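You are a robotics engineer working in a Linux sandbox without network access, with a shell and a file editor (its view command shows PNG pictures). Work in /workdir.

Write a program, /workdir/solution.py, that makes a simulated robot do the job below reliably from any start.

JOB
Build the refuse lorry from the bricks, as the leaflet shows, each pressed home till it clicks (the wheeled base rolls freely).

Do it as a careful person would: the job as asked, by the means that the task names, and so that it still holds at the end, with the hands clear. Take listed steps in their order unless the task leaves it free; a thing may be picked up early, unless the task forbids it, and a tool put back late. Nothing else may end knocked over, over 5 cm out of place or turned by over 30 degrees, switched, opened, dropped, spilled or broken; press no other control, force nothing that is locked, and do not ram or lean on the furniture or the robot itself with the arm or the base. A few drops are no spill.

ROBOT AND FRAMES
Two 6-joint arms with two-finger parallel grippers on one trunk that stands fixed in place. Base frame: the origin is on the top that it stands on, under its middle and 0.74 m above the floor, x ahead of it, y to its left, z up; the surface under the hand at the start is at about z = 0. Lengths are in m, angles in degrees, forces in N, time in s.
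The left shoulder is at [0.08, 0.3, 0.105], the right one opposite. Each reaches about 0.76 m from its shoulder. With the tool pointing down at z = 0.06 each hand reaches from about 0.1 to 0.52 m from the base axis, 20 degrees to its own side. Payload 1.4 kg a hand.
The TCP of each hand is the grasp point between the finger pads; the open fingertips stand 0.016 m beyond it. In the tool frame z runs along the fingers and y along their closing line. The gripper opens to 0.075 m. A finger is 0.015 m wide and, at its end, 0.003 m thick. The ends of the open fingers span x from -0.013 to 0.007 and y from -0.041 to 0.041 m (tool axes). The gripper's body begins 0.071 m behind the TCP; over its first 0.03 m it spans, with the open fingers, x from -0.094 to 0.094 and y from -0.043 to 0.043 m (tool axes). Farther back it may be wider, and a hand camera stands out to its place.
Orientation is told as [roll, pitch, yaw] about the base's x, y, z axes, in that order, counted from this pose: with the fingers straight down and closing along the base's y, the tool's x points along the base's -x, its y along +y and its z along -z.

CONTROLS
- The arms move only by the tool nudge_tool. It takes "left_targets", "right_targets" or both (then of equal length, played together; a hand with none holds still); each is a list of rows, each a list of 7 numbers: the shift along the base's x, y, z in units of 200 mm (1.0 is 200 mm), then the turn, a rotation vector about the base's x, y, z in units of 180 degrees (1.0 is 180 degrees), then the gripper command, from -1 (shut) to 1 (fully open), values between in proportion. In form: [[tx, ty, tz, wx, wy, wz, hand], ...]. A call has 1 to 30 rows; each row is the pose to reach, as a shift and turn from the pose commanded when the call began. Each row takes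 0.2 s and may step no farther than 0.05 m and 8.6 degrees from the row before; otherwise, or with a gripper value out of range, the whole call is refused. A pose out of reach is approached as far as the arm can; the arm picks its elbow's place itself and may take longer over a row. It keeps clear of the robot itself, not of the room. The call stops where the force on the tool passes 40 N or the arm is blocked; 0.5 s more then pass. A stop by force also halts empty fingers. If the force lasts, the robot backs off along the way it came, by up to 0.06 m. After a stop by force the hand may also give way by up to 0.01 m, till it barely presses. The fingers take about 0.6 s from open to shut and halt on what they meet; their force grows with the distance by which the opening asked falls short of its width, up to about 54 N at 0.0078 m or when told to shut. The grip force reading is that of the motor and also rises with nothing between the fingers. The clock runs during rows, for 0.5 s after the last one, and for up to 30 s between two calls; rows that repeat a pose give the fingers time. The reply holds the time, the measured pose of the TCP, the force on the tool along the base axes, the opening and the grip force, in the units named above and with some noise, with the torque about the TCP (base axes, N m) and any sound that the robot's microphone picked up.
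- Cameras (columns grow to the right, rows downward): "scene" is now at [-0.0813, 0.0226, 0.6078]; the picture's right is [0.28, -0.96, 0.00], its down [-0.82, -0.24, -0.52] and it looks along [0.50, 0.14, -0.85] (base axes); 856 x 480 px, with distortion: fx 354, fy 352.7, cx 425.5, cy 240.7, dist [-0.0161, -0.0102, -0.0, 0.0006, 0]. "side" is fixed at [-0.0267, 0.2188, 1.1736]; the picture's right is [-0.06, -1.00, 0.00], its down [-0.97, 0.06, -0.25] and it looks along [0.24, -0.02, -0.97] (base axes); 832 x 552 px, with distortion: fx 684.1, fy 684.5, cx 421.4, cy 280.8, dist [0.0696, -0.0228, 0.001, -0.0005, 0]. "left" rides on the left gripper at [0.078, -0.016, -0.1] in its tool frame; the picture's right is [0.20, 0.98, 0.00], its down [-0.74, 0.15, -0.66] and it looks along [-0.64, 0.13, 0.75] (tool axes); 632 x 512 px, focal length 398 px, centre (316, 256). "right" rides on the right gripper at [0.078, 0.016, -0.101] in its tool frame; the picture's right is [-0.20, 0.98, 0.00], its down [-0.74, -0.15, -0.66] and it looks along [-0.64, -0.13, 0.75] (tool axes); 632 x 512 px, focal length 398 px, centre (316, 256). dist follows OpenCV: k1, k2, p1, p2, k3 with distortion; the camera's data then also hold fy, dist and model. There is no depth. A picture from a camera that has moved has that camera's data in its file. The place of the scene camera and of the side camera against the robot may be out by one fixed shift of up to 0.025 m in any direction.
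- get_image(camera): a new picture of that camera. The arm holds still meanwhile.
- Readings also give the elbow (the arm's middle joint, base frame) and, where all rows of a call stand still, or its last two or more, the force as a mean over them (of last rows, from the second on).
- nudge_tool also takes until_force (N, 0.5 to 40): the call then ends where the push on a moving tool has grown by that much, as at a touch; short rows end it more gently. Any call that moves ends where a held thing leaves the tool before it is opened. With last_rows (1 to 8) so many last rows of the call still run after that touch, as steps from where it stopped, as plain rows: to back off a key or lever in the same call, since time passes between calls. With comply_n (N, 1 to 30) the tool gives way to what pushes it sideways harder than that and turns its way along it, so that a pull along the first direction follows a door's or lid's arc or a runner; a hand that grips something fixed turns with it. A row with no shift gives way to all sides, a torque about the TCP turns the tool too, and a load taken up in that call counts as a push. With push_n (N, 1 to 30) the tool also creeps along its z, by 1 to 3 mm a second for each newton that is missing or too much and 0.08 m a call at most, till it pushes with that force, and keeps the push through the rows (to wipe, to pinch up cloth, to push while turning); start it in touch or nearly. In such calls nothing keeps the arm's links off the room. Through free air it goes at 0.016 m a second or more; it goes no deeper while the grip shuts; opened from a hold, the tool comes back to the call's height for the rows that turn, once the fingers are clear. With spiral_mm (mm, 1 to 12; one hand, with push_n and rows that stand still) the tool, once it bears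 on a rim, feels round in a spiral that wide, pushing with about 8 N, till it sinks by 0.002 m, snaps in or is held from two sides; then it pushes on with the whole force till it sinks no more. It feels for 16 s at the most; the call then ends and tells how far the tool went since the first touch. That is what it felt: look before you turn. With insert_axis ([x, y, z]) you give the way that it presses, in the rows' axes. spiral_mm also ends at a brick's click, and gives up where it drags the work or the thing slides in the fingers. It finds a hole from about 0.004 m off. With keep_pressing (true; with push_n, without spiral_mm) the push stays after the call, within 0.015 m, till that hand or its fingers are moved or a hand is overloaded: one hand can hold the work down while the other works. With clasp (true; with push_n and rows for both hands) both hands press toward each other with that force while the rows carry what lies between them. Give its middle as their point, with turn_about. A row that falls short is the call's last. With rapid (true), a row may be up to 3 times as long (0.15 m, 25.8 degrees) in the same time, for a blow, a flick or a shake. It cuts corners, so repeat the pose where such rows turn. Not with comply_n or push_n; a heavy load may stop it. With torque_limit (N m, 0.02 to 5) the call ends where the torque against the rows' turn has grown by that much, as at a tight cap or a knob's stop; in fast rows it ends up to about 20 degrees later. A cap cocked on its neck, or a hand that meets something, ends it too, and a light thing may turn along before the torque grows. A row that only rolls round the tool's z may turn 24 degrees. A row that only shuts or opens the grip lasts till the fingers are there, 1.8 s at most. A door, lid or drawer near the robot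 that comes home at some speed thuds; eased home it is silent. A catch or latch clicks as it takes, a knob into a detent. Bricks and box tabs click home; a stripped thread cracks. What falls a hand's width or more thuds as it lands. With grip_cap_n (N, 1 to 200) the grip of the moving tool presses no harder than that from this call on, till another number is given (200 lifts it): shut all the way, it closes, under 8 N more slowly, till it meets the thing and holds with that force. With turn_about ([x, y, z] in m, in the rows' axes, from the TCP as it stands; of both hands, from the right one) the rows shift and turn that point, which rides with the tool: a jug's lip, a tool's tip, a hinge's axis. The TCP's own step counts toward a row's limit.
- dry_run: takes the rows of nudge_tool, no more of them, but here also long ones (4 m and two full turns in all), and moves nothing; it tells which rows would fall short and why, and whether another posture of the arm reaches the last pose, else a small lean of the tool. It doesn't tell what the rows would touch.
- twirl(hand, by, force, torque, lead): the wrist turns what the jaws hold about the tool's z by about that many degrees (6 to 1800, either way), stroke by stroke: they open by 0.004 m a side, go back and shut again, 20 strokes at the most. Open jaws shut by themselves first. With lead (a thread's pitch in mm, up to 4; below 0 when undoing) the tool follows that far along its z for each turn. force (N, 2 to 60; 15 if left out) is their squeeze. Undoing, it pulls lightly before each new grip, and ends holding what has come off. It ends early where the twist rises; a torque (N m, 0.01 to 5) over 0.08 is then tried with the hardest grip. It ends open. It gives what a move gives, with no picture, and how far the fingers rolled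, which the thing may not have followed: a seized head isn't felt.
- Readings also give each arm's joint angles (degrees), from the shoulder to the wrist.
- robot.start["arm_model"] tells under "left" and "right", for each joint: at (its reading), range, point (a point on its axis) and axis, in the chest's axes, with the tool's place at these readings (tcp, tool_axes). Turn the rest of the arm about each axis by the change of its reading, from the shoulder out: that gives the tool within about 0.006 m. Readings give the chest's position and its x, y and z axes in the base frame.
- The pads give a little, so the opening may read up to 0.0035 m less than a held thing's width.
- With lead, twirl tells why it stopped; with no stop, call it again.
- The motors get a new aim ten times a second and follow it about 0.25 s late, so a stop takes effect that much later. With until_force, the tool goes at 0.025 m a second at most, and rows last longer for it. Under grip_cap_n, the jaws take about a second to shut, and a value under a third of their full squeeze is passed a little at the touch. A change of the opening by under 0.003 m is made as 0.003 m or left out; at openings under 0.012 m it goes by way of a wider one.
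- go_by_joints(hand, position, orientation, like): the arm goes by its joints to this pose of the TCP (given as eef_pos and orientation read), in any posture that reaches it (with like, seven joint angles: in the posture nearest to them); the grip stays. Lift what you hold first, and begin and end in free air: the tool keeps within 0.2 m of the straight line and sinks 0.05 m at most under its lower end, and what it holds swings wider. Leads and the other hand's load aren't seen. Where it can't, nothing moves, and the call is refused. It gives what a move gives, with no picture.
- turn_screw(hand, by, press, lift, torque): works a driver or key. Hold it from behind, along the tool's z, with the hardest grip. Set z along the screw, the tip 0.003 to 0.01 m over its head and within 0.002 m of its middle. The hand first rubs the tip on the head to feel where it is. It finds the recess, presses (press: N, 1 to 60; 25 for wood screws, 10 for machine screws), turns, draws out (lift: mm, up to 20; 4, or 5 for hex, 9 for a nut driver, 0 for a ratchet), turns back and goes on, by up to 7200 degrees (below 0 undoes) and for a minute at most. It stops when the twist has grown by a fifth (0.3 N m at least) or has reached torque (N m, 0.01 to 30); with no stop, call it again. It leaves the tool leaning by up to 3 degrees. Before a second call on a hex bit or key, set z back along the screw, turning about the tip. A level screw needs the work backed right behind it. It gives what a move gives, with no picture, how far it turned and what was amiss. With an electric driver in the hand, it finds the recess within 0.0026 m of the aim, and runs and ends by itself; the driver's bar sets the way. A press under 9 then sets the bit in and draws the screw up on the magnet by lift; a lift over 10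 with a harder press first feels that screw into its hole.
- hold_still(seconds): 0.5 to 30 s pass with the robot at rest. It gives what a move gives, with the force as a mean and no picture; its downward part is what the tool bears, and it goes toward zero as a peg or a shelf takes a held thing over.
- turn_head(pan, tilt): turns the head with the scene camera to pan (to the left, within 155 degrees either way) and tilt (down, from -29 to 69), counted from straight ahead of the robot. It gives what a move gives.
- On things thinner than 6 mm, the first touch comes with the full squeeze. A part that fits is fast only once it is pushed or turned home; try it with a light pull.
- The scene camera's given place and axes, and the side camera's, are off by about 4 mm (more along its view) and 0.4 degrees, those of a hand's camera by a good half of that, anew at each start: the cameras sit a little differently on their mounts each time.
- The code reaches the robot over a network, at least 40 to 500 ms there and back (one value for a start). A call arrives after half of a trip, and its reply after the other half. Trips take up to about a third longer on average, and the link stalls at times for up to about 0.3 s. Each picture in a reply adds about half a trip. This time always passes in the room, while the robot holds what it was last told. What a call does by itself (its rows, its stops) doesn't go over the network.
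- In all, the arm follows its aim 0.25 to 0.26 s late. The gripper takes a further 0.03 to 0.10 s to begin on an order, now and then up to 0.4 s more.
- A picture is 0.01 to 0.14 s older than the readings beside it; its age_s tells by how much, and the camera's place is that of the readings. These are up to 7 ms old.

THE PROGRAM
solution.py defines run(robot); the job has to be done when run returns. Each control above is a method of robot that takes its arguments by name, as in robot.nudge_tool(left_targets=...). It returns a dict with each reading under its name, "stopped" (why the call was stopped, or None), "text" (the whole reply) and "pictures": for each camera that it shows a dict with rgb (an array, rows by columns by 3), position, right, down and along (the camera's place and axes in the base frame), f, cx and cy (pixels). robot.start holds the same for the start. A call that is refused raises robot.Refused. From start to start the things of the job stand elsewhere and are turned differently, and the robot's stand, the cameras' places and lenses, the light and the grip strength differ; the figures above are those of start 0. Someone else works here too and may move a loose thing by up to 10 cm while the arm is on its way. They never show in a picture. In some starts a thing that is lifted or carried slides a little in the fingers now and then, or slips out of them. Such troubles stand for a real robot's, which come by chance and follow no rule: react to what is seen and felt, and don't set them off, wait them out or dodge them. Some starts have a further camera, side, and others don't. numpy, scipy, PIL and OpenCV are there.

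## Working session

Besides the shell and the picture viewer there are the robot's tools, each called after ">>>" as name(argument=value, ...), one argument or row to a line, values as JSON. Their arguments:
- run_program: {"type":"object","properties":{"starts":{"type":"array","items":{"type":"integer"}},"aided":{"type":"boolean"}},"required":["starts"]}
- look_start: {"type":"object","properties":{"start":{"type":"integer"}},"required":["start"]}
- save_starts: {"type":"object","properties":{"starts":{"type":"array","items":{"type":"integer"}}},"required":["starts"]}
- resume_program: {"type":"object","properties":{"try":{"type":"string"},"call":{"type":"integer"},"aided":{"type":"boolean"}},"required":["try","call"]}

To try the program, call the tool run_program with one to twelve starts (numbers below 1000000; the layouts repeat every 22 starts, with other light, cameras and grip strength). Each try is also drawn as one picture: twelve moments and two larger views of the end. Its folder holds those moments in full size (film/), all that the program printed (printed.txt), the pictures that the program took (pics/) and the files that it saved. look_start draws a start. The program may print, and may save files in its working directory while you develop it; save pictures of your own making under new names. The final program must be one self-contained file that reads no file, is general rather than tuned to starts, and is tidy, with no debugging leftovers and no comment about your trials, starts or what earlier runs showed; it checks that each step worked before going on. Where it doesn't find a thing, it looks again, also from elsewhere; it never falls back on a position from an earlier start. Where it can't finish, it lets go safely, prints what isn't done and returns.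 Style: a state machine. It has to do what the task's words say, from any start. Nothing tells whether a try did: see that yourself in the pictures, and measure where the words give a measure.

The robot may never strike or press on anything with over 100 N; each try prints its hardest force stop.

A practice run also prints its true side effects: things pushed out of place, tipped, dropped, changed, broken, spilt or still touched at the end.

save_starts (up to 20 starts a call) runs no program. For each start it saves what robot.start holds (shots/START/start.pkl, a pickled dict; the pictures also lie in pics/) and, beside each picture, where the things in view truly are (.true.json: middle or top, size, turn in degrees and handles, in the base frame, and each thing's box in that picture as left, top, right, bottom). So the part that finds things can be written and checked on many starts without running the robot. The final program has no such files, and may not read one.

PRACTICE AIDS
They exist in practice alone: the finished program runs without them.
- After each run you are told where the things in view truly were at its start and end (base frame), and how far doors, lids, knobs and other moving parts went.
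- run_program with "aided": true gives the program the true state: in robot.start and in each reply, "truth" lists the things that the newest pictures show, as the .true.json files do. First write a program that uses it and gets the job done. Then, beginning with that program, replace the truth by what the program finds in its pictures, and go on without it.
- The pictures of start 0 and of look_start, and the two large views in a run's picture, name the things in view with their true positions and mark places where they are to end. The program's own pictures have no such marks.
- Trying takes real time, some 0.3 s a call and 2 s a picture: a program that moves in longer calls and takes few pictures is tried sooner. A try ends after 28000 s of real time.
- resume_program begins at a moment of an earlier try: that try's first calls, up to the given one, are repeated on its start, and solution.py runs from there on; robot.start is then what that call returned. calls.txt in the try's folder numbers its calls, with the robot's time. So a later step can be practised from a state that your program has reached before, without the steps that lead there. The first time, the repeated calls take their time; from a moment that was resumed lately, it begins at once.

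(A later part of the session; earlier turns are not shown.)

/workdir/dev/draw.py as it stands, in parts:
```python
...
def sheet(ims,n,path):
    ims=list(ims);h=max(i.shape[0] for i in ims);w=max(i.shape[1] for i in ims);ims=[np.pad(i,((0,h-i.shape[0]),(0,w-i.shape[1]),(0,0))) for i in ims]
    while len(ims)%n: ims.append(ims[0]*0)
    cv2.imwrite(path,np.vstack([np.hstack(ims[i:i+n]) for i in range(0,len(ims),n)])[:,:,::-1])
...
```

```bash
cd /workdir && cat dev/src/50_arm.py
```

```text
# ---------------------------------------------------------------- one arm

def joint_path(stops):
    """Joint readings from stop to stop, with a pause at each so that no corner is cut."""
    path = []
    for start, end in zip(stops, stops[1:]):
        count = int(np.abs((end - start) / [5, 5, 5, 7, 7, 7]).max() / DEG) + 1
        path += [start + (end - start) * (i + 1) / count for i in range(count)] + [end]
    return path


def tucked(swing, twist=0.0):
    return np.array([swing, -15 * DEG, 5 * DEG, -10 * DEG, 0, twist])


PARKED = np.array([0, -10, -45, -10, 0, 0]) * DEG


class Load:
    """A thing in the hand; seat is its pose in the tool frame."""

    SNUG = np.diag(np.square([0.25 * MM] * 3 + [0.35 * DEG] * 3))
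    SLIDING = np.diag(np.square([4 * MM, 1.5 * MM, 4 * MM, 0.8 * DEG, 6 * DEG, 0.8 * DEG]))

    def __init__(self, thing, seat):
        self.thing, self.seat, self.score = thing, seat, None
        self.reference = None

    def balls(self):
        corners = self.thing.shape.corners()
        low, high = corners.min(0), corners.max(0)
        grid = [np.linspace(a, b, int((b - a) / 0.02) + 2) for a, b in zip(low, high)]
        points = apply(self.seat, list(itertools.product(*grid)))
        return np.c_[points, np.zeros(len(points))]

    def sits_well(self):
        """Whether a part is held squarely enough, and near enough to its middle, to be built in."""
        kind, tool = self.thing.kind, inv(self.seat)
        tips = apply(tool, TIP * UP)
        aside = -tips[:2] @ tool[:2, 0]
        low, high = (5 * MM, 15 * MM) if kind.height > PLATE else (-2.5 * MM, 4 * MM)
        near, far = (-2 * MM, 4.5 * MM) if kind.width < 20 * MM else (-7 * MM, 7 * MM)
        return tool[2, 2] < -np.cos(5 * DEG) and low < tips[2] < high and near < aside < far

    def sight(self, view, mount, screens=()):
        """Fits the thing in a picture: where it sat before or, failing that, wherever it may have slid."""
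        shape, fit = self.thing.shape, Fit(inv(mount) @ self.seat)
        if self.reference is not None:
            fit = view.fit(shape, self.reference, self.reference, self.SNUG, screens, (3, 3, 2, 2))
        if self.reference is None or fit.share > 0.3 and fit.score < self.score - 0.1:
            to_thing = adjoint(inv(self.seat))
            starts = [inv(mount) @ pose(ry(turn * DEG), (0, 0, sink * MM)) @ self.seat
                      for turn in (0, -6, 6, -14, 14) for sink in (-3, 0, 4, 9)]
            starts = sorted((view.slide(shape, start, 30, screens) for start in starts), key=lambda s: -s[0])
            rival = max((view.fit(shape, start, inv(mount) @ self.seat, to_thing @ self.SLIDING @ to_thing.T, screens)
                         for _, start in starts[:4]), key=lambda found: found.score)
            if rival.score > fit.score + 0.05:
                fit, self.reference, self.score = rival, rival.seen, rival.score
        self.seat = mount @ fit.seen
        return fit


class Arm:
    """Moves one arm in terms of its joint readings, making up for the joints' friction."""

    FLOOR = 50 * MM

    def __init__(self, robot, side, world):
        self.robot, self.side, self.world = robot, side, world
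        self.foot = np.r_[robot.start["arm_model"][side]["point"][0][:2], robot.start["chest position"][2]]
        self.other, self.load = None, None
        self.slack, self.grip = np.zeros(6), 1.0
        self.break_away = np.tile([1, 1, 1, 0.9, 1.15, 1.0], (2, 1)) * DEG
        self.take(robot.start)
        self.aim = self.q.copy()
        mount = inv(forward(self.q, self.foot)) @ camera_pose(robot.start["pictures"][side])
        self.calibration = Calibration(world.estimate, self.foot, mount, self.q)

    def take(self, reply):
        roll, pitch, yaw = np.array(reply[self.side + "_orientation"]) * DEG
        self.q = inverse(pose(rz(yaw) @ ry(pitch) @ rx(roll) @ DOWN, reply[self.side + "_eef_pos"]), self.foot)
        self.gap = reply[self.side + "_finger_gap"]
        self.force = np.array(reply[self.side + "_contact_force"])
        return reply

    def tool(self):
        return self.calibration.tool(self.q, self.slack)

    def solve(self, T, margin=0.0):
        """The readings at which the TCP truly has the pose T, or None where it cannot."""
        q = self.calibration.readings_for(T)
        if q is None or (q < LOWEST + margin).any() or (q > HIGHEST - margin).any():
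            return None
        return q

    def look(self, background=None):
        """A picture, with the load fitted in it; background is a thing that may hide a part of the load."""
        view = View(self.robot.get_image(camera=self.side)["pictures"][self.side])
        self.q = inverse(view.camera @ inv(self.calibration.stated_mount), self.foot)
        view.calibration, view.q, view.slack = self.calibration, self.q, self.slack
        if not self.calibration.fingers_seen and self.gap > OPENING - 0.5 * MM:
            self.calibration.learn_seat(view)
        mount = self.calibration.mount()
        view.camera = self.tool() @ mount
        view.screens = [solid.moved(inv(mount)) for solid in finger_solids(self.gap)]
        view.last_row = int(0.8 * view.height)
        if self.load is not None:
            solids = [] if background is None else background.shape.solids
            view.load = self.load.sight(view, mount, [s.moved(inv(view.camera) @ background.place()) for s in solids])
            view.screens += [solid.moved(view.load.seen) for solid in self.load.thing.shape.solids]
            if self.load.thing.shape.studs:
                studs = np.array(self.load.thing.shape.studs) - UP * STUD / 2
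                view.screens.append(box_round(studs, np.array([STUD_OUTER, STUD_OUTER, STUD / 2])).moved(view.load.seen))
        return view

    # Keeping clear of things.

    def bulk(self):
        """Two boxes round the arm as it stands parked, which it does whenever the other one moves."""
        points, _, T = chain(PARKED, self.foot)
        links = link_balls(points)[:, :3]
        column = np.r_[links[:3], [self.foot * [1, 1, 0]]]
        reach = np.r_[links[2:], apply(T, hand_balls(self.gap, self.side)[:, :3])]
        return [box_round(group, 0.045) for group in (column, reach)]

    def obstacles(self, margin, without=()):
        room = self.world.room
        things = [solid for thing in self.world.things if thing not in without for solid in thing.bulk()]
        return Obstacles((room.fixtures, margin + room.doubt), (room.plates + things, margin),
                         (room.mast + self.other.bulk(), 20 * MM))

    def balls(self, gap=None, load=None):
        """The hand, with its load, as balls in the tool frame."""
        balls, load = hand_balls(gap or self.gap, self.side), load or self.load
        return balls if load is None else np.r_[balls, load.balls()]

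    def clearance(self, q, balls, obstacles, floor):
        """The least room that the arm has at q, against obstacles, a floor and its own upper arm."""
        points, _, T = self.calibration.chain(q)
        hand = np.c_[apply(T, balls[:, :3]), balls[:, 3]]
        return min(obstacles.clearance(np.r_[hand, link_balls(points)]), (hand[:, 2] - hand[:, 3]).min() - floor,
                   self.elbow_room(points, hand) - 40 * MM)

    def elbow_room(self, points, hand):
        ways = ((points[0] * [1, 1, 0], points[0]), (points[1], points[2]))
        return min((segment_distance(hand[:, :3], a, b) - hand[:, 3]).min() for a, b in ways)

    def permits(self, path):
        """Asks the robot, where the hand comes near its body, whether it would follow a path."""
        body, balls = Obstacles((self.world.room.mast + self.other.bulk(), 0)), hand_balls(OPENING, self.side)
        for q in path:
            points, _, T = chain(q, self.foot)
            hand = np.c_[apply(T, balls[:, :3]), balls[:, 3]]
            if min(self.elbow_room(points, hand) - 40 * MM, body.clearance(hand)) < 50 * MM:
                chosen = [path[i] for i in np.unique(np.linspace(0, len(path) - 1, 30).round().astype(int))]
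                reply = self.robot.dry_run(**{self.side + "_targets": self.rows(chosen)})
                return "every row is in reach" in reply["text"]
        return True

    def detours(self, start, goal):
        yield []
        for back in (10, 20):
            lift = np.array([0, -back * DEG, 0, 0, 0, 0])
            yield from ([start + lift], [goal + lift], [start + lift, goal + lift])
        for first, second in itertools.product((start[5], goal[5]), repeat=2):
            yield [tucked(start[0], first), tucked(goal[0], second)]
        chance = np.random.default_rng(self.world.looks)
        for _ in range(60):
            yield [np.clip((end + tucked(end[0], end[5])) / 2 + chance.normal(0, 20 * DEG, 6), LOWEST, HIGHEST)
                   for end in (start, goal)]

    def travel(self, goal, onward=()):
        """Goes to the readings goal through free air; onward is the way that is to follow from there."""
        balls, obstacles = self.balls(), self.obstacles(15 * MM)
        ends = [(end, self.clearance(end, balls, obstacles, self.FLOOR)) for end in (self.q, goal)]

        def clear(q):
            need = min([0.0] + [room - 2 * MM + 0.04 * np.abs(q - end).max() for end, room in ends])
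            return self.clearance(q, balls, obstacles, self.FLOOR) >= need

        refusals = 0
        for vias in self.detours(self.q, goal):
            path = joint_path([self.q, *vias, goal])
            if all(clear(q) for q in path):
                if self.permits(path + list(onward)):
                    return self.follow(path)
                refusals += 1
                if refusals > 4:
                    break
        raise Trouble(f"the {self.side} arm has no free way")

    def hover_for(self, T, rise, balls, obstacles):
        """A pose, higher by rise, from which the hand can come straight to the pose T; or None."""
        for back in (UP, UP - T[:3, 2], -T[:3, 2])[:1 if T[2, 2] < -0.999 else 3]:
            stops = [shift(*back / back[2] * rise * share) @ T for share in (0, 0.2, 0.45, 1)]
            readings = (self.solve(stop, 2 * DEG) for stop in stops)
            if all(q is not None and self.clearance(q, balls, obstacles, -1 * MM) > 0 for q in readings):
                return stops[-1]
        return None

    def park(self):
        if np.abs(self.q - PARKED).max() > 3 * DEG:
            self.travel(PARKED)

    def vantage(self, point, twist, pitch, roll=0, distance=0.075):
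        """Free readings from which the camera has a point before the fingertips; or None."""
        R = rz(bearing(point - self.foot)) @ ry(pitch * DEG) @ rx(roll * DEG) @ rz(twist * DEG) @ DOWN
        q = self.solve(pose(R, point - R @ [0, 0, distance]))
        free = q is not None and self.clearance(q, self.balls(), self.obstacles(15 * MM), self.FLOOR) > 0
        return q if free else None

    def rise(self, height):
        """Lifts the hand straight up or, where that is out of reach, by the shoulder alone."""
        try:
            path = self.line(self.tool(), shift(z=height) @ self.tool(), 0.01)
        except Trouble:
            lever = np.linalg.norm((self.tool()[:3, 3] - self.foot)[:2])
            path = joint_path([self.q, self.q - [0, height / max(lever, 0.25), 0, 0, 0, 0]])
        self.follow(path)

    # Moving.

    def rows(self, aims):
        origin, poses = forward(self.aim, self.foot), [forward(aim, self.foot) for aim in aims]
        return [np.r_[(T[:3, 3] - origin[:3, 3]) / 0.2, rotvec(T[:3, :3] @ origin[:3, :3].T) / np.pi, self.grip].tolist()
                for T in poses]

    def send(self, aims, may_stop=False):
        """Plays joint aims, one a row, splitting rows and calls where they would be too long."""
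        steps, last = [], self.aim
        for aim in aims:
            step = log6(inv(forward(last, self.foot)) @ forward(aim, self.foot))
            count = int(max(np.linalg.norm(step[:3]) / 0.042, np.linalg.norm(step[3:]) / (7.5 * DEG))) + 1
            steps += [last + (aim - last) * (i + 1) / count for i in range(count)]
            last = aim
        while steps:
            turns = np.array([np.linalg.norm(row[3:6]) for row in self.rows(steps[:30])])
            count = len(turns) if turns.max() < 0.9 else int(np.argmax(turns >= 0.9))
            reply = self.take(self.robot.nudge_tool(**{self.side + "_targets": self.rows(steps[:count])}))
            self.aim, steps = steps[count - 1], steps[count:]
            if reply["stopped"] or "out of reach" in reply["text"]:
                self.aim = self.q.copy()
                if may_stop:
                    return self.settle()
                raise Trouble(f"the {self.side} arm fell short: {reply['stopped']}")

    def follow(self, path):
        """Runs through joint readings; each aim leads by the lag of the joints that are on the move."""
        aims, last, lead = [], self.q, np.zeros(6)
        for q in path:
            moving = np.abs(q - last) > 0.12 * DEG
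            lead = np.where(moving, np.sign(q - last), lead)
            last = np.where(moving, q, last)
            aim = q + lead * FRICTION_LAG
            aim[0] += lead[0] * 0.18 * DEG
            aims.append(np.clip(aim, LOWEST - 1.5 * DEG, HIGHEST + 0.5 * DEG))
        self.slack = np.where(lead != 0, lead, self.slack)
        self.send(aims)

    def glide(self, end, pace=0.01):
        self.follow(self.line(self.tool(), end, pace))

    def settle(self):
        """Aims at where the arm is, which stops its creeping and rids the aim of its gathered error."""
        T = forward(self.q, self.foot)
        angles = Rotation.from_matrix(T[:3, :3] @ DOWN).as_euler("xyz", degrees=True)
        try:
            aim = self.q
            self.take(self.robot.go_by_joints(hand=self.side, position=T[:3, 3].tolist(), orientation=angles.tolist()))
            self.aim = aim
        except self.robot.Refused:
            self.send([self.q])

    def lift_a_little(self, height):
        lever = np.linalg.norm((self.tool()[:3, 3] - self.foot)[:2])
        self.follow([self.q - [0, height / lever, 0, 0, 0, 0]] * 3)
        self.settle()

    def flick(self, change):
        """Turns the wrist's three joints by small angles; the smallest need a pulse that breaks their friction."""
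        start, change = self.q, np.r_[0, 0, 0, change]
        way = np.sign(change)
        self.slack = np.where(way != 0, way, self.slack)
        if np.abs(change).max() > 0.7 * DEG:
            return self.send([start] + [start + change + way * FRICTION_LAG * 1.1] * 4 + [start + change])
        which = (way > 0).astype(int), np.arange(6)
        for _ in range(4):
            rest = self.q
            self.send([rest, rest + way * self.break_away[which] + change / 0.45, rest + change / 2])
            moved = way * (self.q - start)
            stuck = (way != 0) & (moved < 0.35 * np.abs(change))
            short = np.where(stuck, 0.16 * DEG, 0.6 * np.clip(np.abs(change) - moved, -0.15 * DEG, 0.15 * DEG))
            self.break_away[which] = np.clip(self.break_away[which] + short * np.abs(way), 0.6 * DEG, 2 * DEG)
            note("    flick", change[3:] / DEG, (self.q - rest)[3:] / DEG, self.break_away[which][3:] / DEG)
            way, change = way * stuck, change * stuck
            if not stuck.any():
                break

    def readings(self, T):
        q = self.solve(T)
        if q is None:
            raise Trouble("a pose is out of reach")
        return q

    def line(self, start, end, pace):
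        """Joint readings along the straight way between two true poses."""
        step = log6(inv(start) @ end)
        count = int(max(np.linalg.norm(step[:3]) / pace, np.linalg.norm(step[3:]) / (6 * DEG))) + 1
        return [self.readings(between(start, end, (i + 1) / count)) for i in range(count)]

    def leaning(self, q, force, point):
        """The aim at which the arm, held at the readings q, presses with a force at a point."""
        return q + self.calibration.jacobian(q, point)[:3].T @ force / STIFFNESS

    def ask_gap(self, gap):
        self.grip = float(np.clip(2 * gap / OPENING - 1, -1, 1))

    def set_gap(self, gap):
        self.ask_gap(gap)
        self.send([self.q] * 5)

    def correction(self, have, want):
        """The turns of the shoulder and the wrist that bring a pose that rides on the hand to another."""
        miss = np.r_[want[:3, 3] - have[:3, 3], rotvec(want[:3, :3] @ have[:3, :3].T)[2]]
        return np.linalg.solve(self.calibration.jacobian(self.q, have[:3, 3])[np.ix_([0, 1, 2, 5], [1, 3, 4, 5])], miss)
```

```bash
cd /workdir && cat dev/src/70_plans.py; cat dev/debug.py dev/brief.sh dev/replay.py dev/pics.py
```

```text
# ---------------------------------------------------------------- planning where to grip and where to put down

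class Grasp:
    """A pose of the tool over a thing's spot on the table; a true one serves for building."""

    def __init__(self, tool, width, tips, true):
        self.tool, self.width, self.tips, self.true = tool, width, tips, true
        self.opening = min(width + 16 * MM, OPENING)


def grasps(thing):
    """The ways to grip a thing, the plainest first."""
    kind = thing.kind
    size = np.abs(thing.rest[:3, :3]) @ [kind.length, kind.width, kind.height]
    found = []
    for quarter, tilt, offset in itertools.product(range(4), range(-48, 49, 8), (0, -1, 1)):
        free, width = size[:2] if quarter % 2 == 0 else size[1::-1]
        by_ends = width > kind.length - 1 * MM
        tips = 9 * MM if size[2] > 10 * MM and (by_ends or kind is not SLOPE) else 1.5 * MM
        along = offset * (free / 2 - 8 * MM)
        if kind is BASE:
            tips, along = max(19 * MM, thing.top() - 70 * MM), offset * 10 * MM
        elif kind.width < 20 * MM and by_ends:
            along = 1.0 * MM
        if width < OPENING - 8 * MM and (offset == 0 or free > 20 * MM and kind is not BEACON):
            tip = (along, 0, tips + 7 * MM * abs(np.sin(tilt * DEG)))
            tool = flat(0, 0, quarter * np.pi / 2) @ pose(ry(tilt * DEG) @ DOWN, tip) @ shift(z=-TIP)
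            true = by_ends and tilt == offset == 0 and thing.rest[2, 2] > 0.9
            found.append((abs(tilt) / 16 + 2 * abs(offset) + 0.4 * (not by_ends), Grasp(tool, width, tips, true)))
    return [grasp for _, grasp in sorted(found, key=lambda pair: pair[0])]


def rise_over(thing, grasp):
    return max(60 * MM, thing.top() + 20 * MM - grasp.tips)


class Errand:
    """An arm is to take a thing by a grasp and bring it to a spot on the table or, with none, into the lorry."""

    def __init__(self, arm, thing, grasp, spot=None):
        self.arm, self.thing, self.grasp, self.spot = arm, thing, grasp, spot


class Planner:
    """Works out errands from the map."""

    ELBOW_ROOM = 35 * MM

    def __init__(self, world, builder):
        self.world, self.builder = world, builder
        self.site = None
        self.failures = []

    def failed_before(self, arm, T):
        return any(side == arm.side and np.abs(T - known)[:3, :3].max() < 0.1
                   and np.abs(T - known)[:3, 3].max() < 12 * MM for side, known in self.failures)

    def usable_grasps(self, arm, thing, spot=None, only_true=False, margin=3 * MM):
        spot = thing.spot() if spot is None else spot
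        if np.linalg.norm(spot[:3, 3] - arm.foot) > 0.75:
            return
        obstacles = arm.obstacles(margin, [thing])
        for grasp in grasps(thing):
            T = spot @ grasp.tool
            if (grasp.true or not only_true) and not self.failed_before(arm, T):
                if arm.hover_for(T, rise_over(thing, grasp), arm.balls(grasp.opening), obstacles) is not None:
                    yield grasp

    def can_put(self, arm, load, grasp, spot, obstacles):
        T = spot @ load.thing.rest @ inv(load.seat)
        return not self.failed_before(arm, T) and arm.hover_for(
            T, rise_over(load.thing, grasp), arm.balls(grasp.opening, load), obstacles) is not None

    def free_spots(self, arm, thing, for_builder):
        """Spots on the table with room round them, those that suit the arms best first."""
        cells = self.world.cells[self.world.room.is_open(self.world.cells, 50 * MM)]
        others = [solid for other in self.world.things if other is not thing for solid in other.bulk()]
        lorry = box((-0.064, -0.047, 0), (0.064, 0.047, 0.1)).moved(self.site)
        room = Obstacles((others, 0), ([lorry], self.ELBOW_ROOM)).distance(cells + 3 * MM * UP)
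        room -= np.hypot(thing.kind.length, thing.kind.width) / 2
        reaches = [np.linalg.norm((cells - user.foot)[:, :2], axis=1) for user in (arm, self.builder)]
        cost = np.abs(reaches[0] - 0.32) + np.abs(reaches[1] - 0.32) * (2 if for_builder else 0.3)
        cost += 3 * np.maximum(0.03 - room, 0) + 0.2 * np.linalg.norm(cells - thing.middle(), axis=1)
        cost += np.maximum(0.18 - np.linalg.norm(cells - self.site[:3, 3], axis=1), 0)
        allowed = (room > 4 * MM) & (reaches[0] > 0.2) & (reaches[0] < 0.6)
        if for_builder:
            allowed &= (reaches[1] > 0.2) & (reaches[1] < 0.44)
        chosen = []
        for cell in cells[allowed][np.argsort(cost[allowed])]:
            if len(chosen) < 25 and all(np.linalg.norm(cell - other) > 25 * MM for other in chosen):
                chosen.append(cell)
        return chosen

    def spot_for(self, arm, load, grasp, for_builder):
        """Where an arm can put a load down; if it is for the builder, so that he can grip it for building."""
        obstacles = arm.obstacles(8 * MM, [load.thing])
        heading = bearing((load.thing.rest @ inv(load.seat))[:3, 1])
        for cell in self.free_spots(arm, load.thing, for_builder):
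            for twist in (0, -30, 30, -60, 60, -90, 90):
                spot = flat(*cell[:2], bearing(cell - arm.foot) + (90 + twist) * DEG - heading)
                if self.can_put(arm, load, grasp, spot, obstacles) and (
                        not for_builder or any(self.usable_grasps(self.builder, load.thing, spot, True, 8 * MM))):
                    return spot
        return None

    def carry(self, thing, for_builder):
        """An errand that brings a thing to a free spot."""
        for arm in sorted((self.builder, self.builder.other), key=lambda arm: np.linalg.norm(thing.middle() - arm.foot)):
            for grasp in itertools.islice(self.usable_grasps(arm, thing), 4):
                spot = self.spot_for(arm, Load(thing, inv(grasp.tool) @ thing.rest), grasp, for_builder)
                if spot is not None:
                    return Errand(arm, thing, grasp, spot)
        return None

    def fetch(self, kind):
        """The next errand on the way to having a part of this kind in the builder's hand."""
        things = sorted((thing for thing in self.world.things if thing.kind is kind),
                        key=lambda thing: np.linalg.norm(thing.middle() - self.site[:3, 3]))
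        for thing in things:
            for grasp in self.usable_grasps(self.builder, thing, only_true=True):
                return Errand(self.builder, thing, grasp)
        for for_builder, thing in itertools.product((True, False), things):
            errand = self.carry(thing, for_builder)
            if errand is not None:
                return errand
        for thing in things:
            errand = self.make_room(thing)
            if errand is not None:
                return errand
        self.failures.clear()
        raise Trouble(f"no hand can get at the {kind.name}")

    def make_room(self, thing):
        """An errand that takes away one of a thing's neighbours."""
        others = [(np.linalg.norm(other.middle() - thing.middle()), other) for other in self.world.things
                  if other is not thing and other.kind is not BASE]
        errands = (self.carry(other, False) for distance, other in sorted(others, key=lambda pair: pair[0]) if distance < 0.12)
        return next((errand for errand in errands if errand is not None), None)

    # The building site.

    def facing(self, spot):
        """How far a lorry at this spot is from standing broadside to the builder."""
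        return wrap(flat_terms(spot)[2] - bearing(spot[:3, 3] - self.builder.foot) + np.pi / 2)

    def serves(self, spot, slots, margin):
        """Whether the builder can bring the parts to these slots of a lorry at this spot."""
        arm, room = self.builder, self.world.room
        obstacles = Obstacles((room.fixtures, room.doubt + margin), (room.mast, 20 * MM + margin))
        balls = arm.balls(OPENING)
        for slot in slots:
            seat = inv(pose(rz(np.pi / 2) @ DOWN, (0, 0, 8 * MM + TIP)))
            for turn in (0, np.pi) if slot.kind is SLOPE else (0,):
                T = spot @ slot.pose_for(seat) @ flat(0, 0, turn) @ inv(seat)
                for height in (T[2, 3], max(T[2, 3] + 15 * MM, 0.145 if slot.step > 7 else 0.1)):
                    q = arm.solve(shift(z=height - T[2, 3]) @ T, 1.5 * DEG + margin * 4)
                    if q is None or arm.clearance(q, balls, obstacles, 0) < 15 * MM + margin:
                        return False
        return True

    def in_the_way(self, spot):
        ground = box((-0.064, -0.047, -1), (0.064, 0.047, 1)).moved(spot)
        return [thing for thing in self.world.things if thing.kind is not BASE
                and ground.distance(thing.bulk()[0].corners).min() < self.ELBOW_ROOM]

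    def choose_site(self, lorry, slots):
        """The spot where the lorry is best built: broadside to the builder, with few things to clear away."""
        foot, here = self.builder.foot, lorry.spot()
        spots = [flat(*(foot + rz(swing * DEG) @ [reach, 0, 0])[:2], (swing - 90 + askew) * DEG)
                 for swing in range(-90, 91, 6) for reach in (0.28, 0.3, 0.32, 0.34) for askew in (0, -12, 12)]
        corners = BASE.shape.corners()
        spots = [spot for spot in spots if self.world.room.is_open(apply(spot, corners), 30 * MM).all()]

        def cost(spot):
            return (len(self.in_the_way(spot)) + abs(self.facing(spot)) + 10 * abs(np.linalg.norm((spot[:3, 3] - foot)[:2]) - 0.31)
                    + 2 * np.linalg.norm(spot[:3, 3] - here[:3, 3]) + 8 * max(0.2 - abs(spot[1, 3]), 0))

        ranked = sorted([(cost(spot) + 1, spot) for spot in spots]
                        + [(cost(here), here)] * bool(abs(self.facing(here)) < 20 * DEG), key=lambda pair: pair[0])
        for _, spot in ranked:
            if self.serves(spot, slots, 10 * MM) and (spot is here or self.shift_lorry(lorry, spot) is not None):
                return spot
        raise Trouble("there is no place to build the lorry")

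    def shift_lorry(self, lorry, spot):
        obstacles = self.builder.obstacles(5 * MM, [lorry] + self.in_the_way(spot))
        turns = (0, np.pi) if lorry.shape is BASE.shape else (0,)
        for grasp, turn in itertools.product(itertools.islice(self.usable_grasps(self.builder, lorry), 6), turns):
            if self.can_put(self.builder, Load(lorry, inv(grasp.tool)), grasp, spot @ flat(0, 0, turn), obstacles):
                return Errand(self.builder, lorry, grasp, spot @ flat(0, 0, turn))
        return None
import pickle,time
np.set_printoptions(precision=2,suppress=True,linewidth=200,legacy='1.25')
def show(T): return np.r_[T[:3,3]/MM,rotvec(T[:3,:3])/DEG].round(1)
_log=open('notes.txt','w');_calls=[0,60]
_print=print
def note(*a): _print(f'[{_calls[0]}]',*a,file=_log,flush=True)
def print(*a):
    note('##',*a)
    a=[str(x)[:70] for x in a]
    if str(a[0]).startswith('Step'): _calls[1]=_calls[0]
    elif not str(a[0]).startswith('Not done'): _print(f'[{_calls[0]}]',*a)
def _wrap(name):
    f=getattr(Job,name)
    def g(self):
        e=self.errand
        note('>',name,round(time.process_time()),*((e.arm.side,e.thing.kind.name,flat_terms(e.thing.spot())*[1,1,1/DEG],'tilt',round(np.arccos(-e.grasp.tool[2,2])/DEG),'w',e.grasp.width,'to',None if e.spot is None else flat_terms(e.spot)*[1,1,1/DEG]) if name=='reach' else ()))
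        r=f(self)
        if name=='study_base': pickle.dump(dict(heads=[(v.rgb,v.camera,v.focal,v.centre) for v in self.world.room.views],things=[(t.kind.name,t.place()) for t in self.world.things]),open('map.pkl','wb'))
        return r
    g.__name__=name;setattr(Job,name,g)
for _n in 'view_room search study_base decide prepare_site reach descend grip put_down bring lower align press start_over release inspect recover finish'.split():
    if hasattr(Job,_n): _wrap(_n)
class _Cap(Exception): pass
class _Counted:
    def __init__(s,r): s._r=r
    def __getattr__(s,n):
        f=getattr(s._r,n)
        if n in('start','Refused'): return f
        def g(**k):
            _calls[0]+=1
            if _calls[0]-_calls[1]>220: raise _Cap
            r=f(**k)
            if r.get('stopped') or (n!='dry_run' and 'out of reach' in r['text']): note('!!',n,[l for l in r['text'].split('\n') if not l.startswith(('left_','right_','chest','head','truth'))])
            return r
        return g
def run(robot):
    pickle.dump({k:(v if k!='pictures' else {c:{a:b for a,b in p.items() if a!='rgb'} for c,p in v.items()}) for k,v in robot.start.items()},open('start.pkl','wb'))
    j=Job(_Counted(robot))
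    try: j.run()
    except _Cap: _print('CAP')
    _print('placed',20-len(j.to_do),'cpu',round(time.process_time()))
#!/bin/bash
# condensed notes: dev/brief.sh run [from call] [to call]
awk -v a=${2:-0} -v b=${3:-99999} '{n=substr($1,2)+0} n>=a&&n<=b' $1/notes.txt | grep -v "^\[[0-9]*\] > \(decide\|descend\|inspect\|grip\|bring\|lower\|align\|press\|release\|put_down\)" | grep -v "poised\|trimmed\|flick\|Not done" | awk '/align/{n++; last=$0; next} {if(n){print "   (" n " aligns)", last; n=0}; print}' | cut -c1-150
import sys,os;sys.path.insert(0,os.path.dirname(__file__));from pics import *
import time,re
class Cam:
    def __init__(s,p): s.p=p
    def get_image(s,camera): return {'pictures':{camera:s.p}}
def start_of(run):
    f=run+'/start.pkl'
    if os.path.exists(f): return pickle.load(open(f,'rb'))
    return pickle.load(open(f"shots/{int(run.split('start')[1])}/start.pkl",'rb'))
def rebuild(run,last=None,verbose=False,skip=()):
    """replays the pictures of a run up to a call (default: the end of study_base)"""
    class Rb: start=start_of(run)
    if last is None: last=int(re.search(r'\[(\d+)\] > decide',open(run+'/notes.txt').read())[1])
    w=World();L,R=Arm(Rb,'left',w),Arm(Rb,'right',w);L.other,R.other=R,L;A=dict(left=L,right=R);P=pics(run)
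    w.room=Room([View(load(P[n])) for n in sorted(P) if 'scene' in P[n]][:3],[L.foot,R.foot]);w.unseen=1.0*w.room.is_open(w.cells,8*MM);views={}
    for n in sorted(P):
        side=P[n].split('_')[-1][:-4]
        if n>last or side not in A or n in skip: continue
        a=A[side];a.robot=Cam(load(P[n]));v=a.look();old=set(w.things);w.survey(v);views[n]=v
        if verbose: print(n,side,(a.q/DEG).round(),'+',[t.kind.name for t in w.things if t not in old],'-',[t.kind.name for t in old if t not in w.things])
    w.room.register(w.things)
    return w,L,R,views
def truth(s):
    return json.load(open(f'shots/{s%22}/pics/000_scene.true.json'))['things']
def plan_picture(w,k=420,extra=()):
    X,Y=np.meshgrid(np.arange(0.85,-0.2,-1/k),np.arange(0.95,-0.8,-1/k),indexing='ij');P=np.dstack([X,Y,0*X]);im=np.zeros(X.shape+(3,),np.uint8)
    for v in w.room.views:
        x=np.dstack([v.sample(v.rgb[...,c],P) for c in range(3)]);im=np.where(x.sum(2,keepdims=True)>0,x,im).astype(np.uint8)
    px=lambda p:(np.c_[(0.95-p[:,1])*k,(0.85-p[:,0])*k]).astype(np.int32)
    for s in w.room.fixtures+w.room.plates: cv2.polylines(im,[cv2.convexHull(px(s.corners))],True,(255,0,0),1)
    for t in w.things:
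        for s in t.bulk(): cv2.polylines(im,[cv2.convexHull(px(s.corners))],True,(255,0,255),1)
    return im
if __name__=='__main__':
    ims=[]
    for path in sys.argv[1:]:
        w,L,R,views=rebuild(path);s=int(re.search(r'start(\d+)',path)[1]);E=[]
        for t in truth(s):
            x=min(w.things,key=lambda x:np.linalg.norm(x.middle()[:2]-t['centre'][:2]));e=(x.middle()[:2]-t['centre'][:2])/MM;E.append(np.linalg.norm(e))
            if E[-1]>6: print('  ',t['name'],x.kind.name,e)
        print(path,len(w.things),'err',np.mean(E).round(1),np.max(E).round(1))
        for a in(L,R):
            i=a.calibration.index;m=w.estimate.mean[i];sd=np.sqrt(np.diag(w.estimate.covariance))[i]
            print('  ',m[:9]/DEG,'shift',m[15:18]/MM,'lean',m[18:20]/DEG,'+-',sd[18:20]/DEG,'mount',m[20:23]/MM,'+-',sd[20:23]/MM)
        ims.append(plan_picture(w))
    sheet(ims,2,'dev/t.png')
import sys,os;sys.path.insert(0,os.path.dirname(__file__));from draw import *
def pics(run):
    """call number -> picture path"""
    calls=[l.split() for l in open(run+'/calls.txt') if l[0].isdigit()]
    nums=[int(c[0]) for c in calls if c[3]=='get_image']
    fs=sorted(glob.glob(run+'/pics/*.png'),key=lambda f:int(os.path.basename(f).split('_')[0]))
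    fs=[f for f in fs if not os.path.basename(f).startswith('000_')]
    return dict(zip(nums[::-1],fs[::-1]))
def readings(run,f):
    side=f.split('_')[-1][:-4];S=pickle.load(open(f"shots/{int(run.split('start')[1])%22}/start.pkl",'rb'))
    foot=np.r_[S['arm_model'][side]['point'][0][:2],S['chest position'][2]]
    roll,pitch,yaw=np.array(S[side+'_orientation'])*DEG
    mount=inv(pose(rz(yaw)@ry(pitch)@rx(roll)@DOWN,S[side+'_eef_pos']))@camera_pose(S['pictures'][side])
    return inverse(camera_pose(load(f))@inv(mount),foot)
if __name__=='__main__':
    # pics.py run first last [step] [cols] [scale]: contact sheet of the pictures of these calls
    run=sys.argv[1];P=pics(run);a=[float(x) for x in sys.argv[2:]]+[None]*3;ims=[]
    for n in [n for n in sorted(P) if a[0]<=n<=a[1]][::int(a[2] or 1)]:
        im=cv2.imread(P[n])[:,:,::-1].copy();s=a[4] or 1;im=cv2.resize((255*(im/255.)**0.8).astype(np.uint8),None,fx=s,fy=s,interpolation=cv2.INTER_AREA)
        cv2.putText(im,str(n),(5,20),0,0.7,(255,0,0),2);ims.append(im)
    sheet(ims,int(a[3] or 3),'dev/t.png')
```

```bash
cd /workdir && dev/brief.sh runs/028_start9 60 270; sed -n '/^\[19[0-9]\]/,/^\[217\]/p' runs/028_start9/notes.txt | head -50
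```

```text
[63] down [ 1.4 -1.8 -0.7  0.5  0.3 -0.1] [ 0.3 -0.3  1. ]
[66] held 0.0627 0.8 [ 1.2 -0.  -0.2  0.2 -0.3 -0.1]
[69] put [-1.  -0.3 -2.4  0.2  0.3  0. ] [-0.6 -0.6  7. ]
[72] > prepare_site 11
[72] > reach 11 left green 2x4 brick [  0.24   0.52 139.34] tilt 0 w 0.064 to None
[74] ## reach: the green 2x4 brick is not where it was
[74] > recover 11
[77] > search 11
[79] > reach 12 left green 2x4 brick [  0.32   0.52 148.41] tilt 0 w 0.064 to None
[84] down [-0.3 -1.2 -1.2  0.1 -0.2  0.3] [0.2 0.3 1.3]
[87] held 0.0624 0.82 [ 0.   0.5 -1.4  0.2 -0.3 -0.1]
   (5 aligns) [100]   align [-0.26  0.12  0.18] h 3.1 [-0.2 -0.2] (0.8, 0.84, 0.91)
[103]   hard [-0.1  0.2  0.  -1.   0.1  0. ] [-0.8 -2.7 29.7] [-0.6 -0.6  4.3] (0.83, 0.79, 0.79)
[107]   inspect 0.89 [0.93, 0.32, 0.38] 327 True
[107] ## Step 2: the green 2x4 brick is home.
[107] > reach 13 left green 2x4 brick [ 0.32  0.42 77.54] tilt 0 w 0.064 to None
[113] down [ 1.1 -0.9 -1.1 -0.2  0.3 -0. ] [0.9 0.1 0.6]
[116] held 0.0624 0.83 [-0.2 -0.1 -1.7 -0.3  0.3 -0.1]
   (4 aligns) [127]   align [-0.1   0.03 -0.05] h 5.0 [-0.8 -0.6] (0.81, 0.86, 0.76)
[130]   hard [-0.2  0.2  0.1 -0.8  0.2  0.2] [-0.6  0.1 30.6] [ 0.  -0.1  4. ] (0.83, 0.86, 0.61)
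[134]   inspect 0.87 [0.86, 0.32, 0.26] 253 True
[134] ## Step 2: the green 2x4 brick is home.
[134] > reach 14 right black plate [  0.12  -0.05 154.31] tilt 8 w 0.064 to [  0.18  -0.   159.03]
[141] down [ 2.2  0.7 -0.3 -0.   0.3 -0.3] [-0.1  0.7  6.9]
[144] held 0.0627 0.63 [-0.2 -3.6 -0.3 -0.8 -0.1 -0.4]
[148] put [ 2.2  0.3  0.3 -0.   0.  -0. ] [ 1.1 -0.2  4.4]
[151] > reach 15 left black plate [  0.17  -0.   159.21] tilt 0 w 0.064 to None
[159] down [ 1.3 -1.9  1.1  0.4 -0.2 -0.5] [-0.6  0.3  5.6]
[162] held 0.0627 0.68 [ 0.1  0.8  1.3  0.2  0.  -0.5]
   (10 aligns) [188]   align [-3.86 -4.    0.04] h 50.9 [ 5.  -2.8] (0.79, 0.61, 0.9)
[189] > start_over 16
   (10 aligns) [214]   align [-4.19 -2.61  0.03] h 50.8 [ 4.8 -2.5] (0.8, 0.63, 0.9)
[215] > start_over 17
[216] ## start_over: the black plate will not go home
[216] > recover 17
[223] ## put_down: the left arm has no free way
[223] > recover 18
[230] ## put_down: the left arm has no free way
[230] > recover 18
[237] ## put_down: the left arm has no free way
[237] > recover 18
[244] ## put_down: the left arm has no free way
[244] > recover 18
[251] ## put_down: the left arm has no free way
[251] > recover 19
[258] ## put_down: the left arm has no free way
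[258] > recover 19
[265] ## put_down: the left arm has no free way
[265] > recover 19
[191] > bring 17
[193] > lower 17
[195] > align 17
[196]   align [-4.84 -4.21  0.09] h 50.0 [ 5.2 -2.1] (0.81, 0.63, 0.9)
[198]   align [-4.81 -3.95  0.09] h 50.2 [ 5.1 -2.2] (0.8, 0.63, 0.9)
[200]   align [-4.7  -3.66  0.05] h 50.3 [ 5.  -2.2] (0.8, 0.6, 0.9)
[202]   align [-4.62 -3.39  0.05] h 50.5 [ 5.  -2.3] (0.8, 0.61, 0.9)
[204]   align [-4.56 -3.25  0.06] h 50.5 [ 4.9 -2.4] (0.81, 0.61, 0.9)
[206]   align [-4.55 -3.16  0.07] h 50.5 [ 4.9 -2.4] (0.8, 0.62, 0.9)
[208]   align [-4.46 -3.06  0.07] h 50.5 [ 4.9 -2.4] (0.8, 0.6, 0.9)
[210]   align [-4.4  -2.96  0.02] h 50.6 [ 4.9 -2.5] (0.81, 0.61, 0.9)
[212]   align [-4.26 -2.7   0.02] h 50.7 [ 4.9 -2.5] (0.8, 0.62, 0.9)
[214]   align [-4.19 -2.61  0.03] h 50.8 [ 4.8 -2.5] (0.8, 0.63, 0.9)
[215] > start_over 17
[216] ## start_over: the black plate will not go home
[216] > recover 17
[218] > put_down 18
[223] ## put_down: the left arm has no free way
[223] > recover 18
[225] > put_down 18
[230] ## put_down: the left arm has no free way
[230] > recover 18
[232] > put_down 18
[237] ## put_down: the left arm has no free way
[237] > recover 18
[239] > put_down 18
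[244] ## put_down: the left arm has no free way
[244] > recover 18
[246] > put_down 19
[251] ## put_down: the left arm has no free way
[251] > recover 19
[253] > put_down 19
[258] ## put_down: the left arm has no free way
[258] > recover 19
[260] > put_down 19
[265] ## put_down: the left arm has no free way
[265] > recover 19
[267] > put_down 19
[272] put [-1.3  1.2  0.4 -0.5 -0.  -0.2] [-1.4  0.5  5.2]
[275] > decide 20
[275] > reach 20 left black plate [  0.18   0.02 -68.07] tilt 0 w 0.064 to None
[278] > descend 20
[280] poised [ 0.2  1.4 -0.4 -0.1  0.2  0. ]
[281]     flick [-0.34 -0.05  0.01] [-0.23 -0.01 -0.  ] [1.08 1.22 1.07]
[282]     flick [-0.   -0.05  0.01] [ 0.02 -0.1  -0.06] [1.08 1.18 1.23]
[283]     flick [-0.   -0.    0.01] [-0.04  0.01  0.15] [1.08 1.18 1.18]
[283] trimmed [ 1.   1.  -0.4  0.2  0.1  0.2]
[284] down [ 1.9  2.6  1.2 -0.3  0.2  0.3] [0.2 1.9 6.7]
[284] > grip 20
[287] held 0.0627 0.74 [-0.1  0.7  0.9  0.4  0.2  0. ]
```

View /workdir/runs/028_start9/film.png

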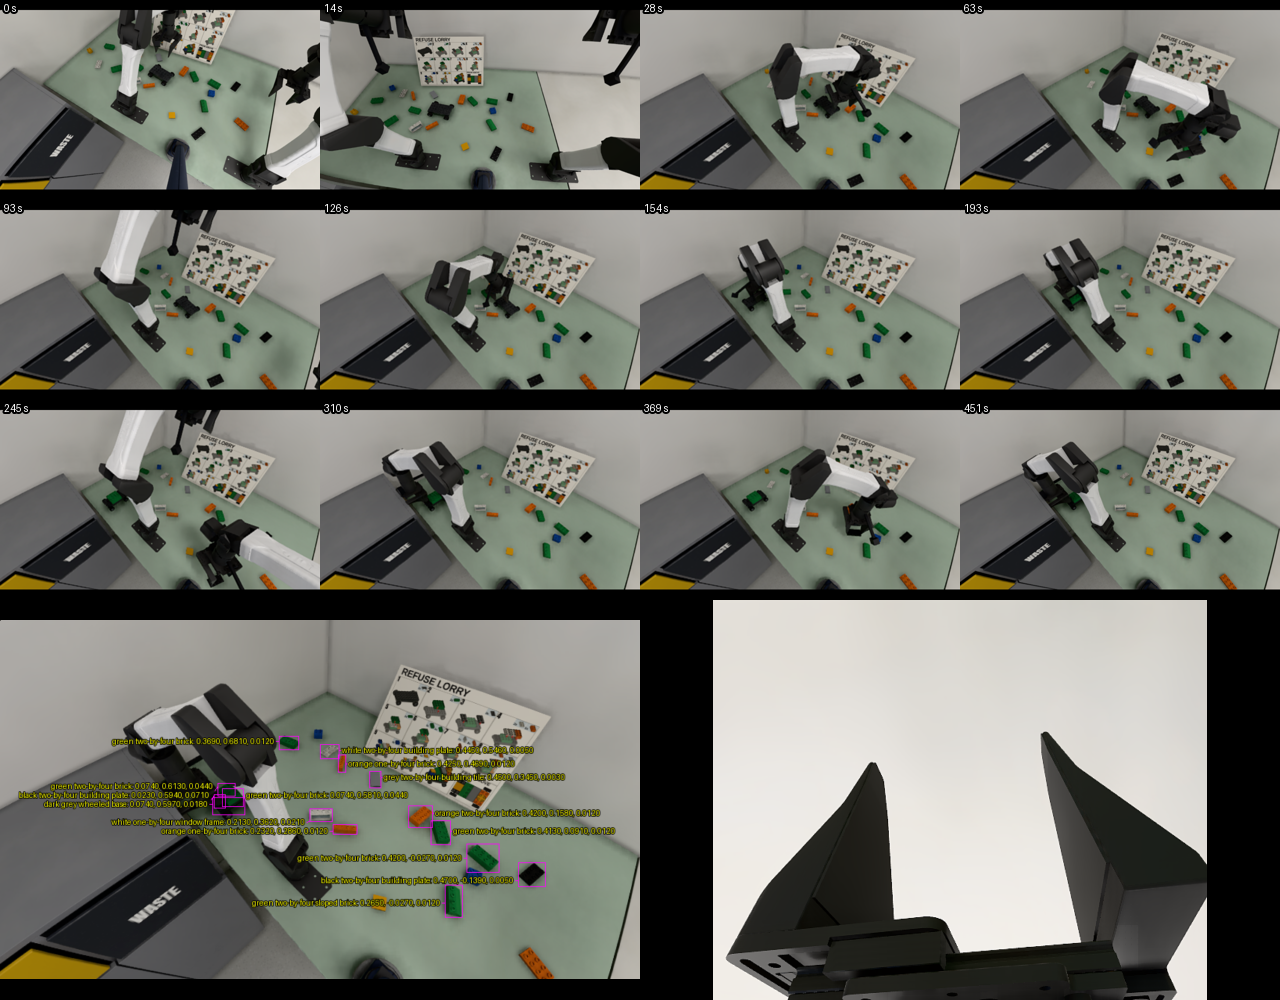

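```bash
cd /workdir && sed -n '/^\[16[2-9]\]/,/^\[172\]/p' runs/028_start9/notes.txt | head -12; grep -n "^16[5-9]\|^17[0-2]" runs/028_start9/calls.txt | cut -c1-200; ls runs/028_start9/film | head -20; python3 - <<'E'
import sys;sys.path.insert(0,'dev')
from draw import *
ims=[]
for s in range(22):
    f=f'shots/{s}/pics/000_scene.png'
    im=cv2.imread(f)[:,:,::-1];im=cv2.resize(im,(428,240),interpolation=cv2.INTER_AREA).copy();cv2.putText(im,str(s),(5,20),0,0.7,(255,0,0),2);ims.append(im)
sheet(ims,4,'dev/t.png')
E
```

```text
[162] held 0.0627 0.68 [ 0.1  0.8  1.3  0.2  0.  -0.5]
[162] > bring 15
[167] > lower 15
[169] > align 16
[170]   align [-4.42 -5.81  0.26] h 50.0 [ 5.5 -2.3] (0.8, 0.62, 0.9)
[172]   align [-4.1  -5.64  0.09] h 50.2 [ 5.4 -2.4] (0.79, 0.59, 0.9)
165:165 294.4 s nudge_tool
166:166 298.9 s nudge_tool
167:167 299.0 s get_image
168:168 301.2 s nudge_tool
169:169 302.0 s go_by_joints
170:170 302.1 s get_image
171:171 304.1 s nudge_tool
172:172 304.2 s get_image
00_0s.png
01_14s.png
02_28s.png
03_63s.png
04_93s.png
05_126s.png
06_154s.png
07_193s.png
08_245s.png
09_310s.png
10_369s.png
11_451s.png
```

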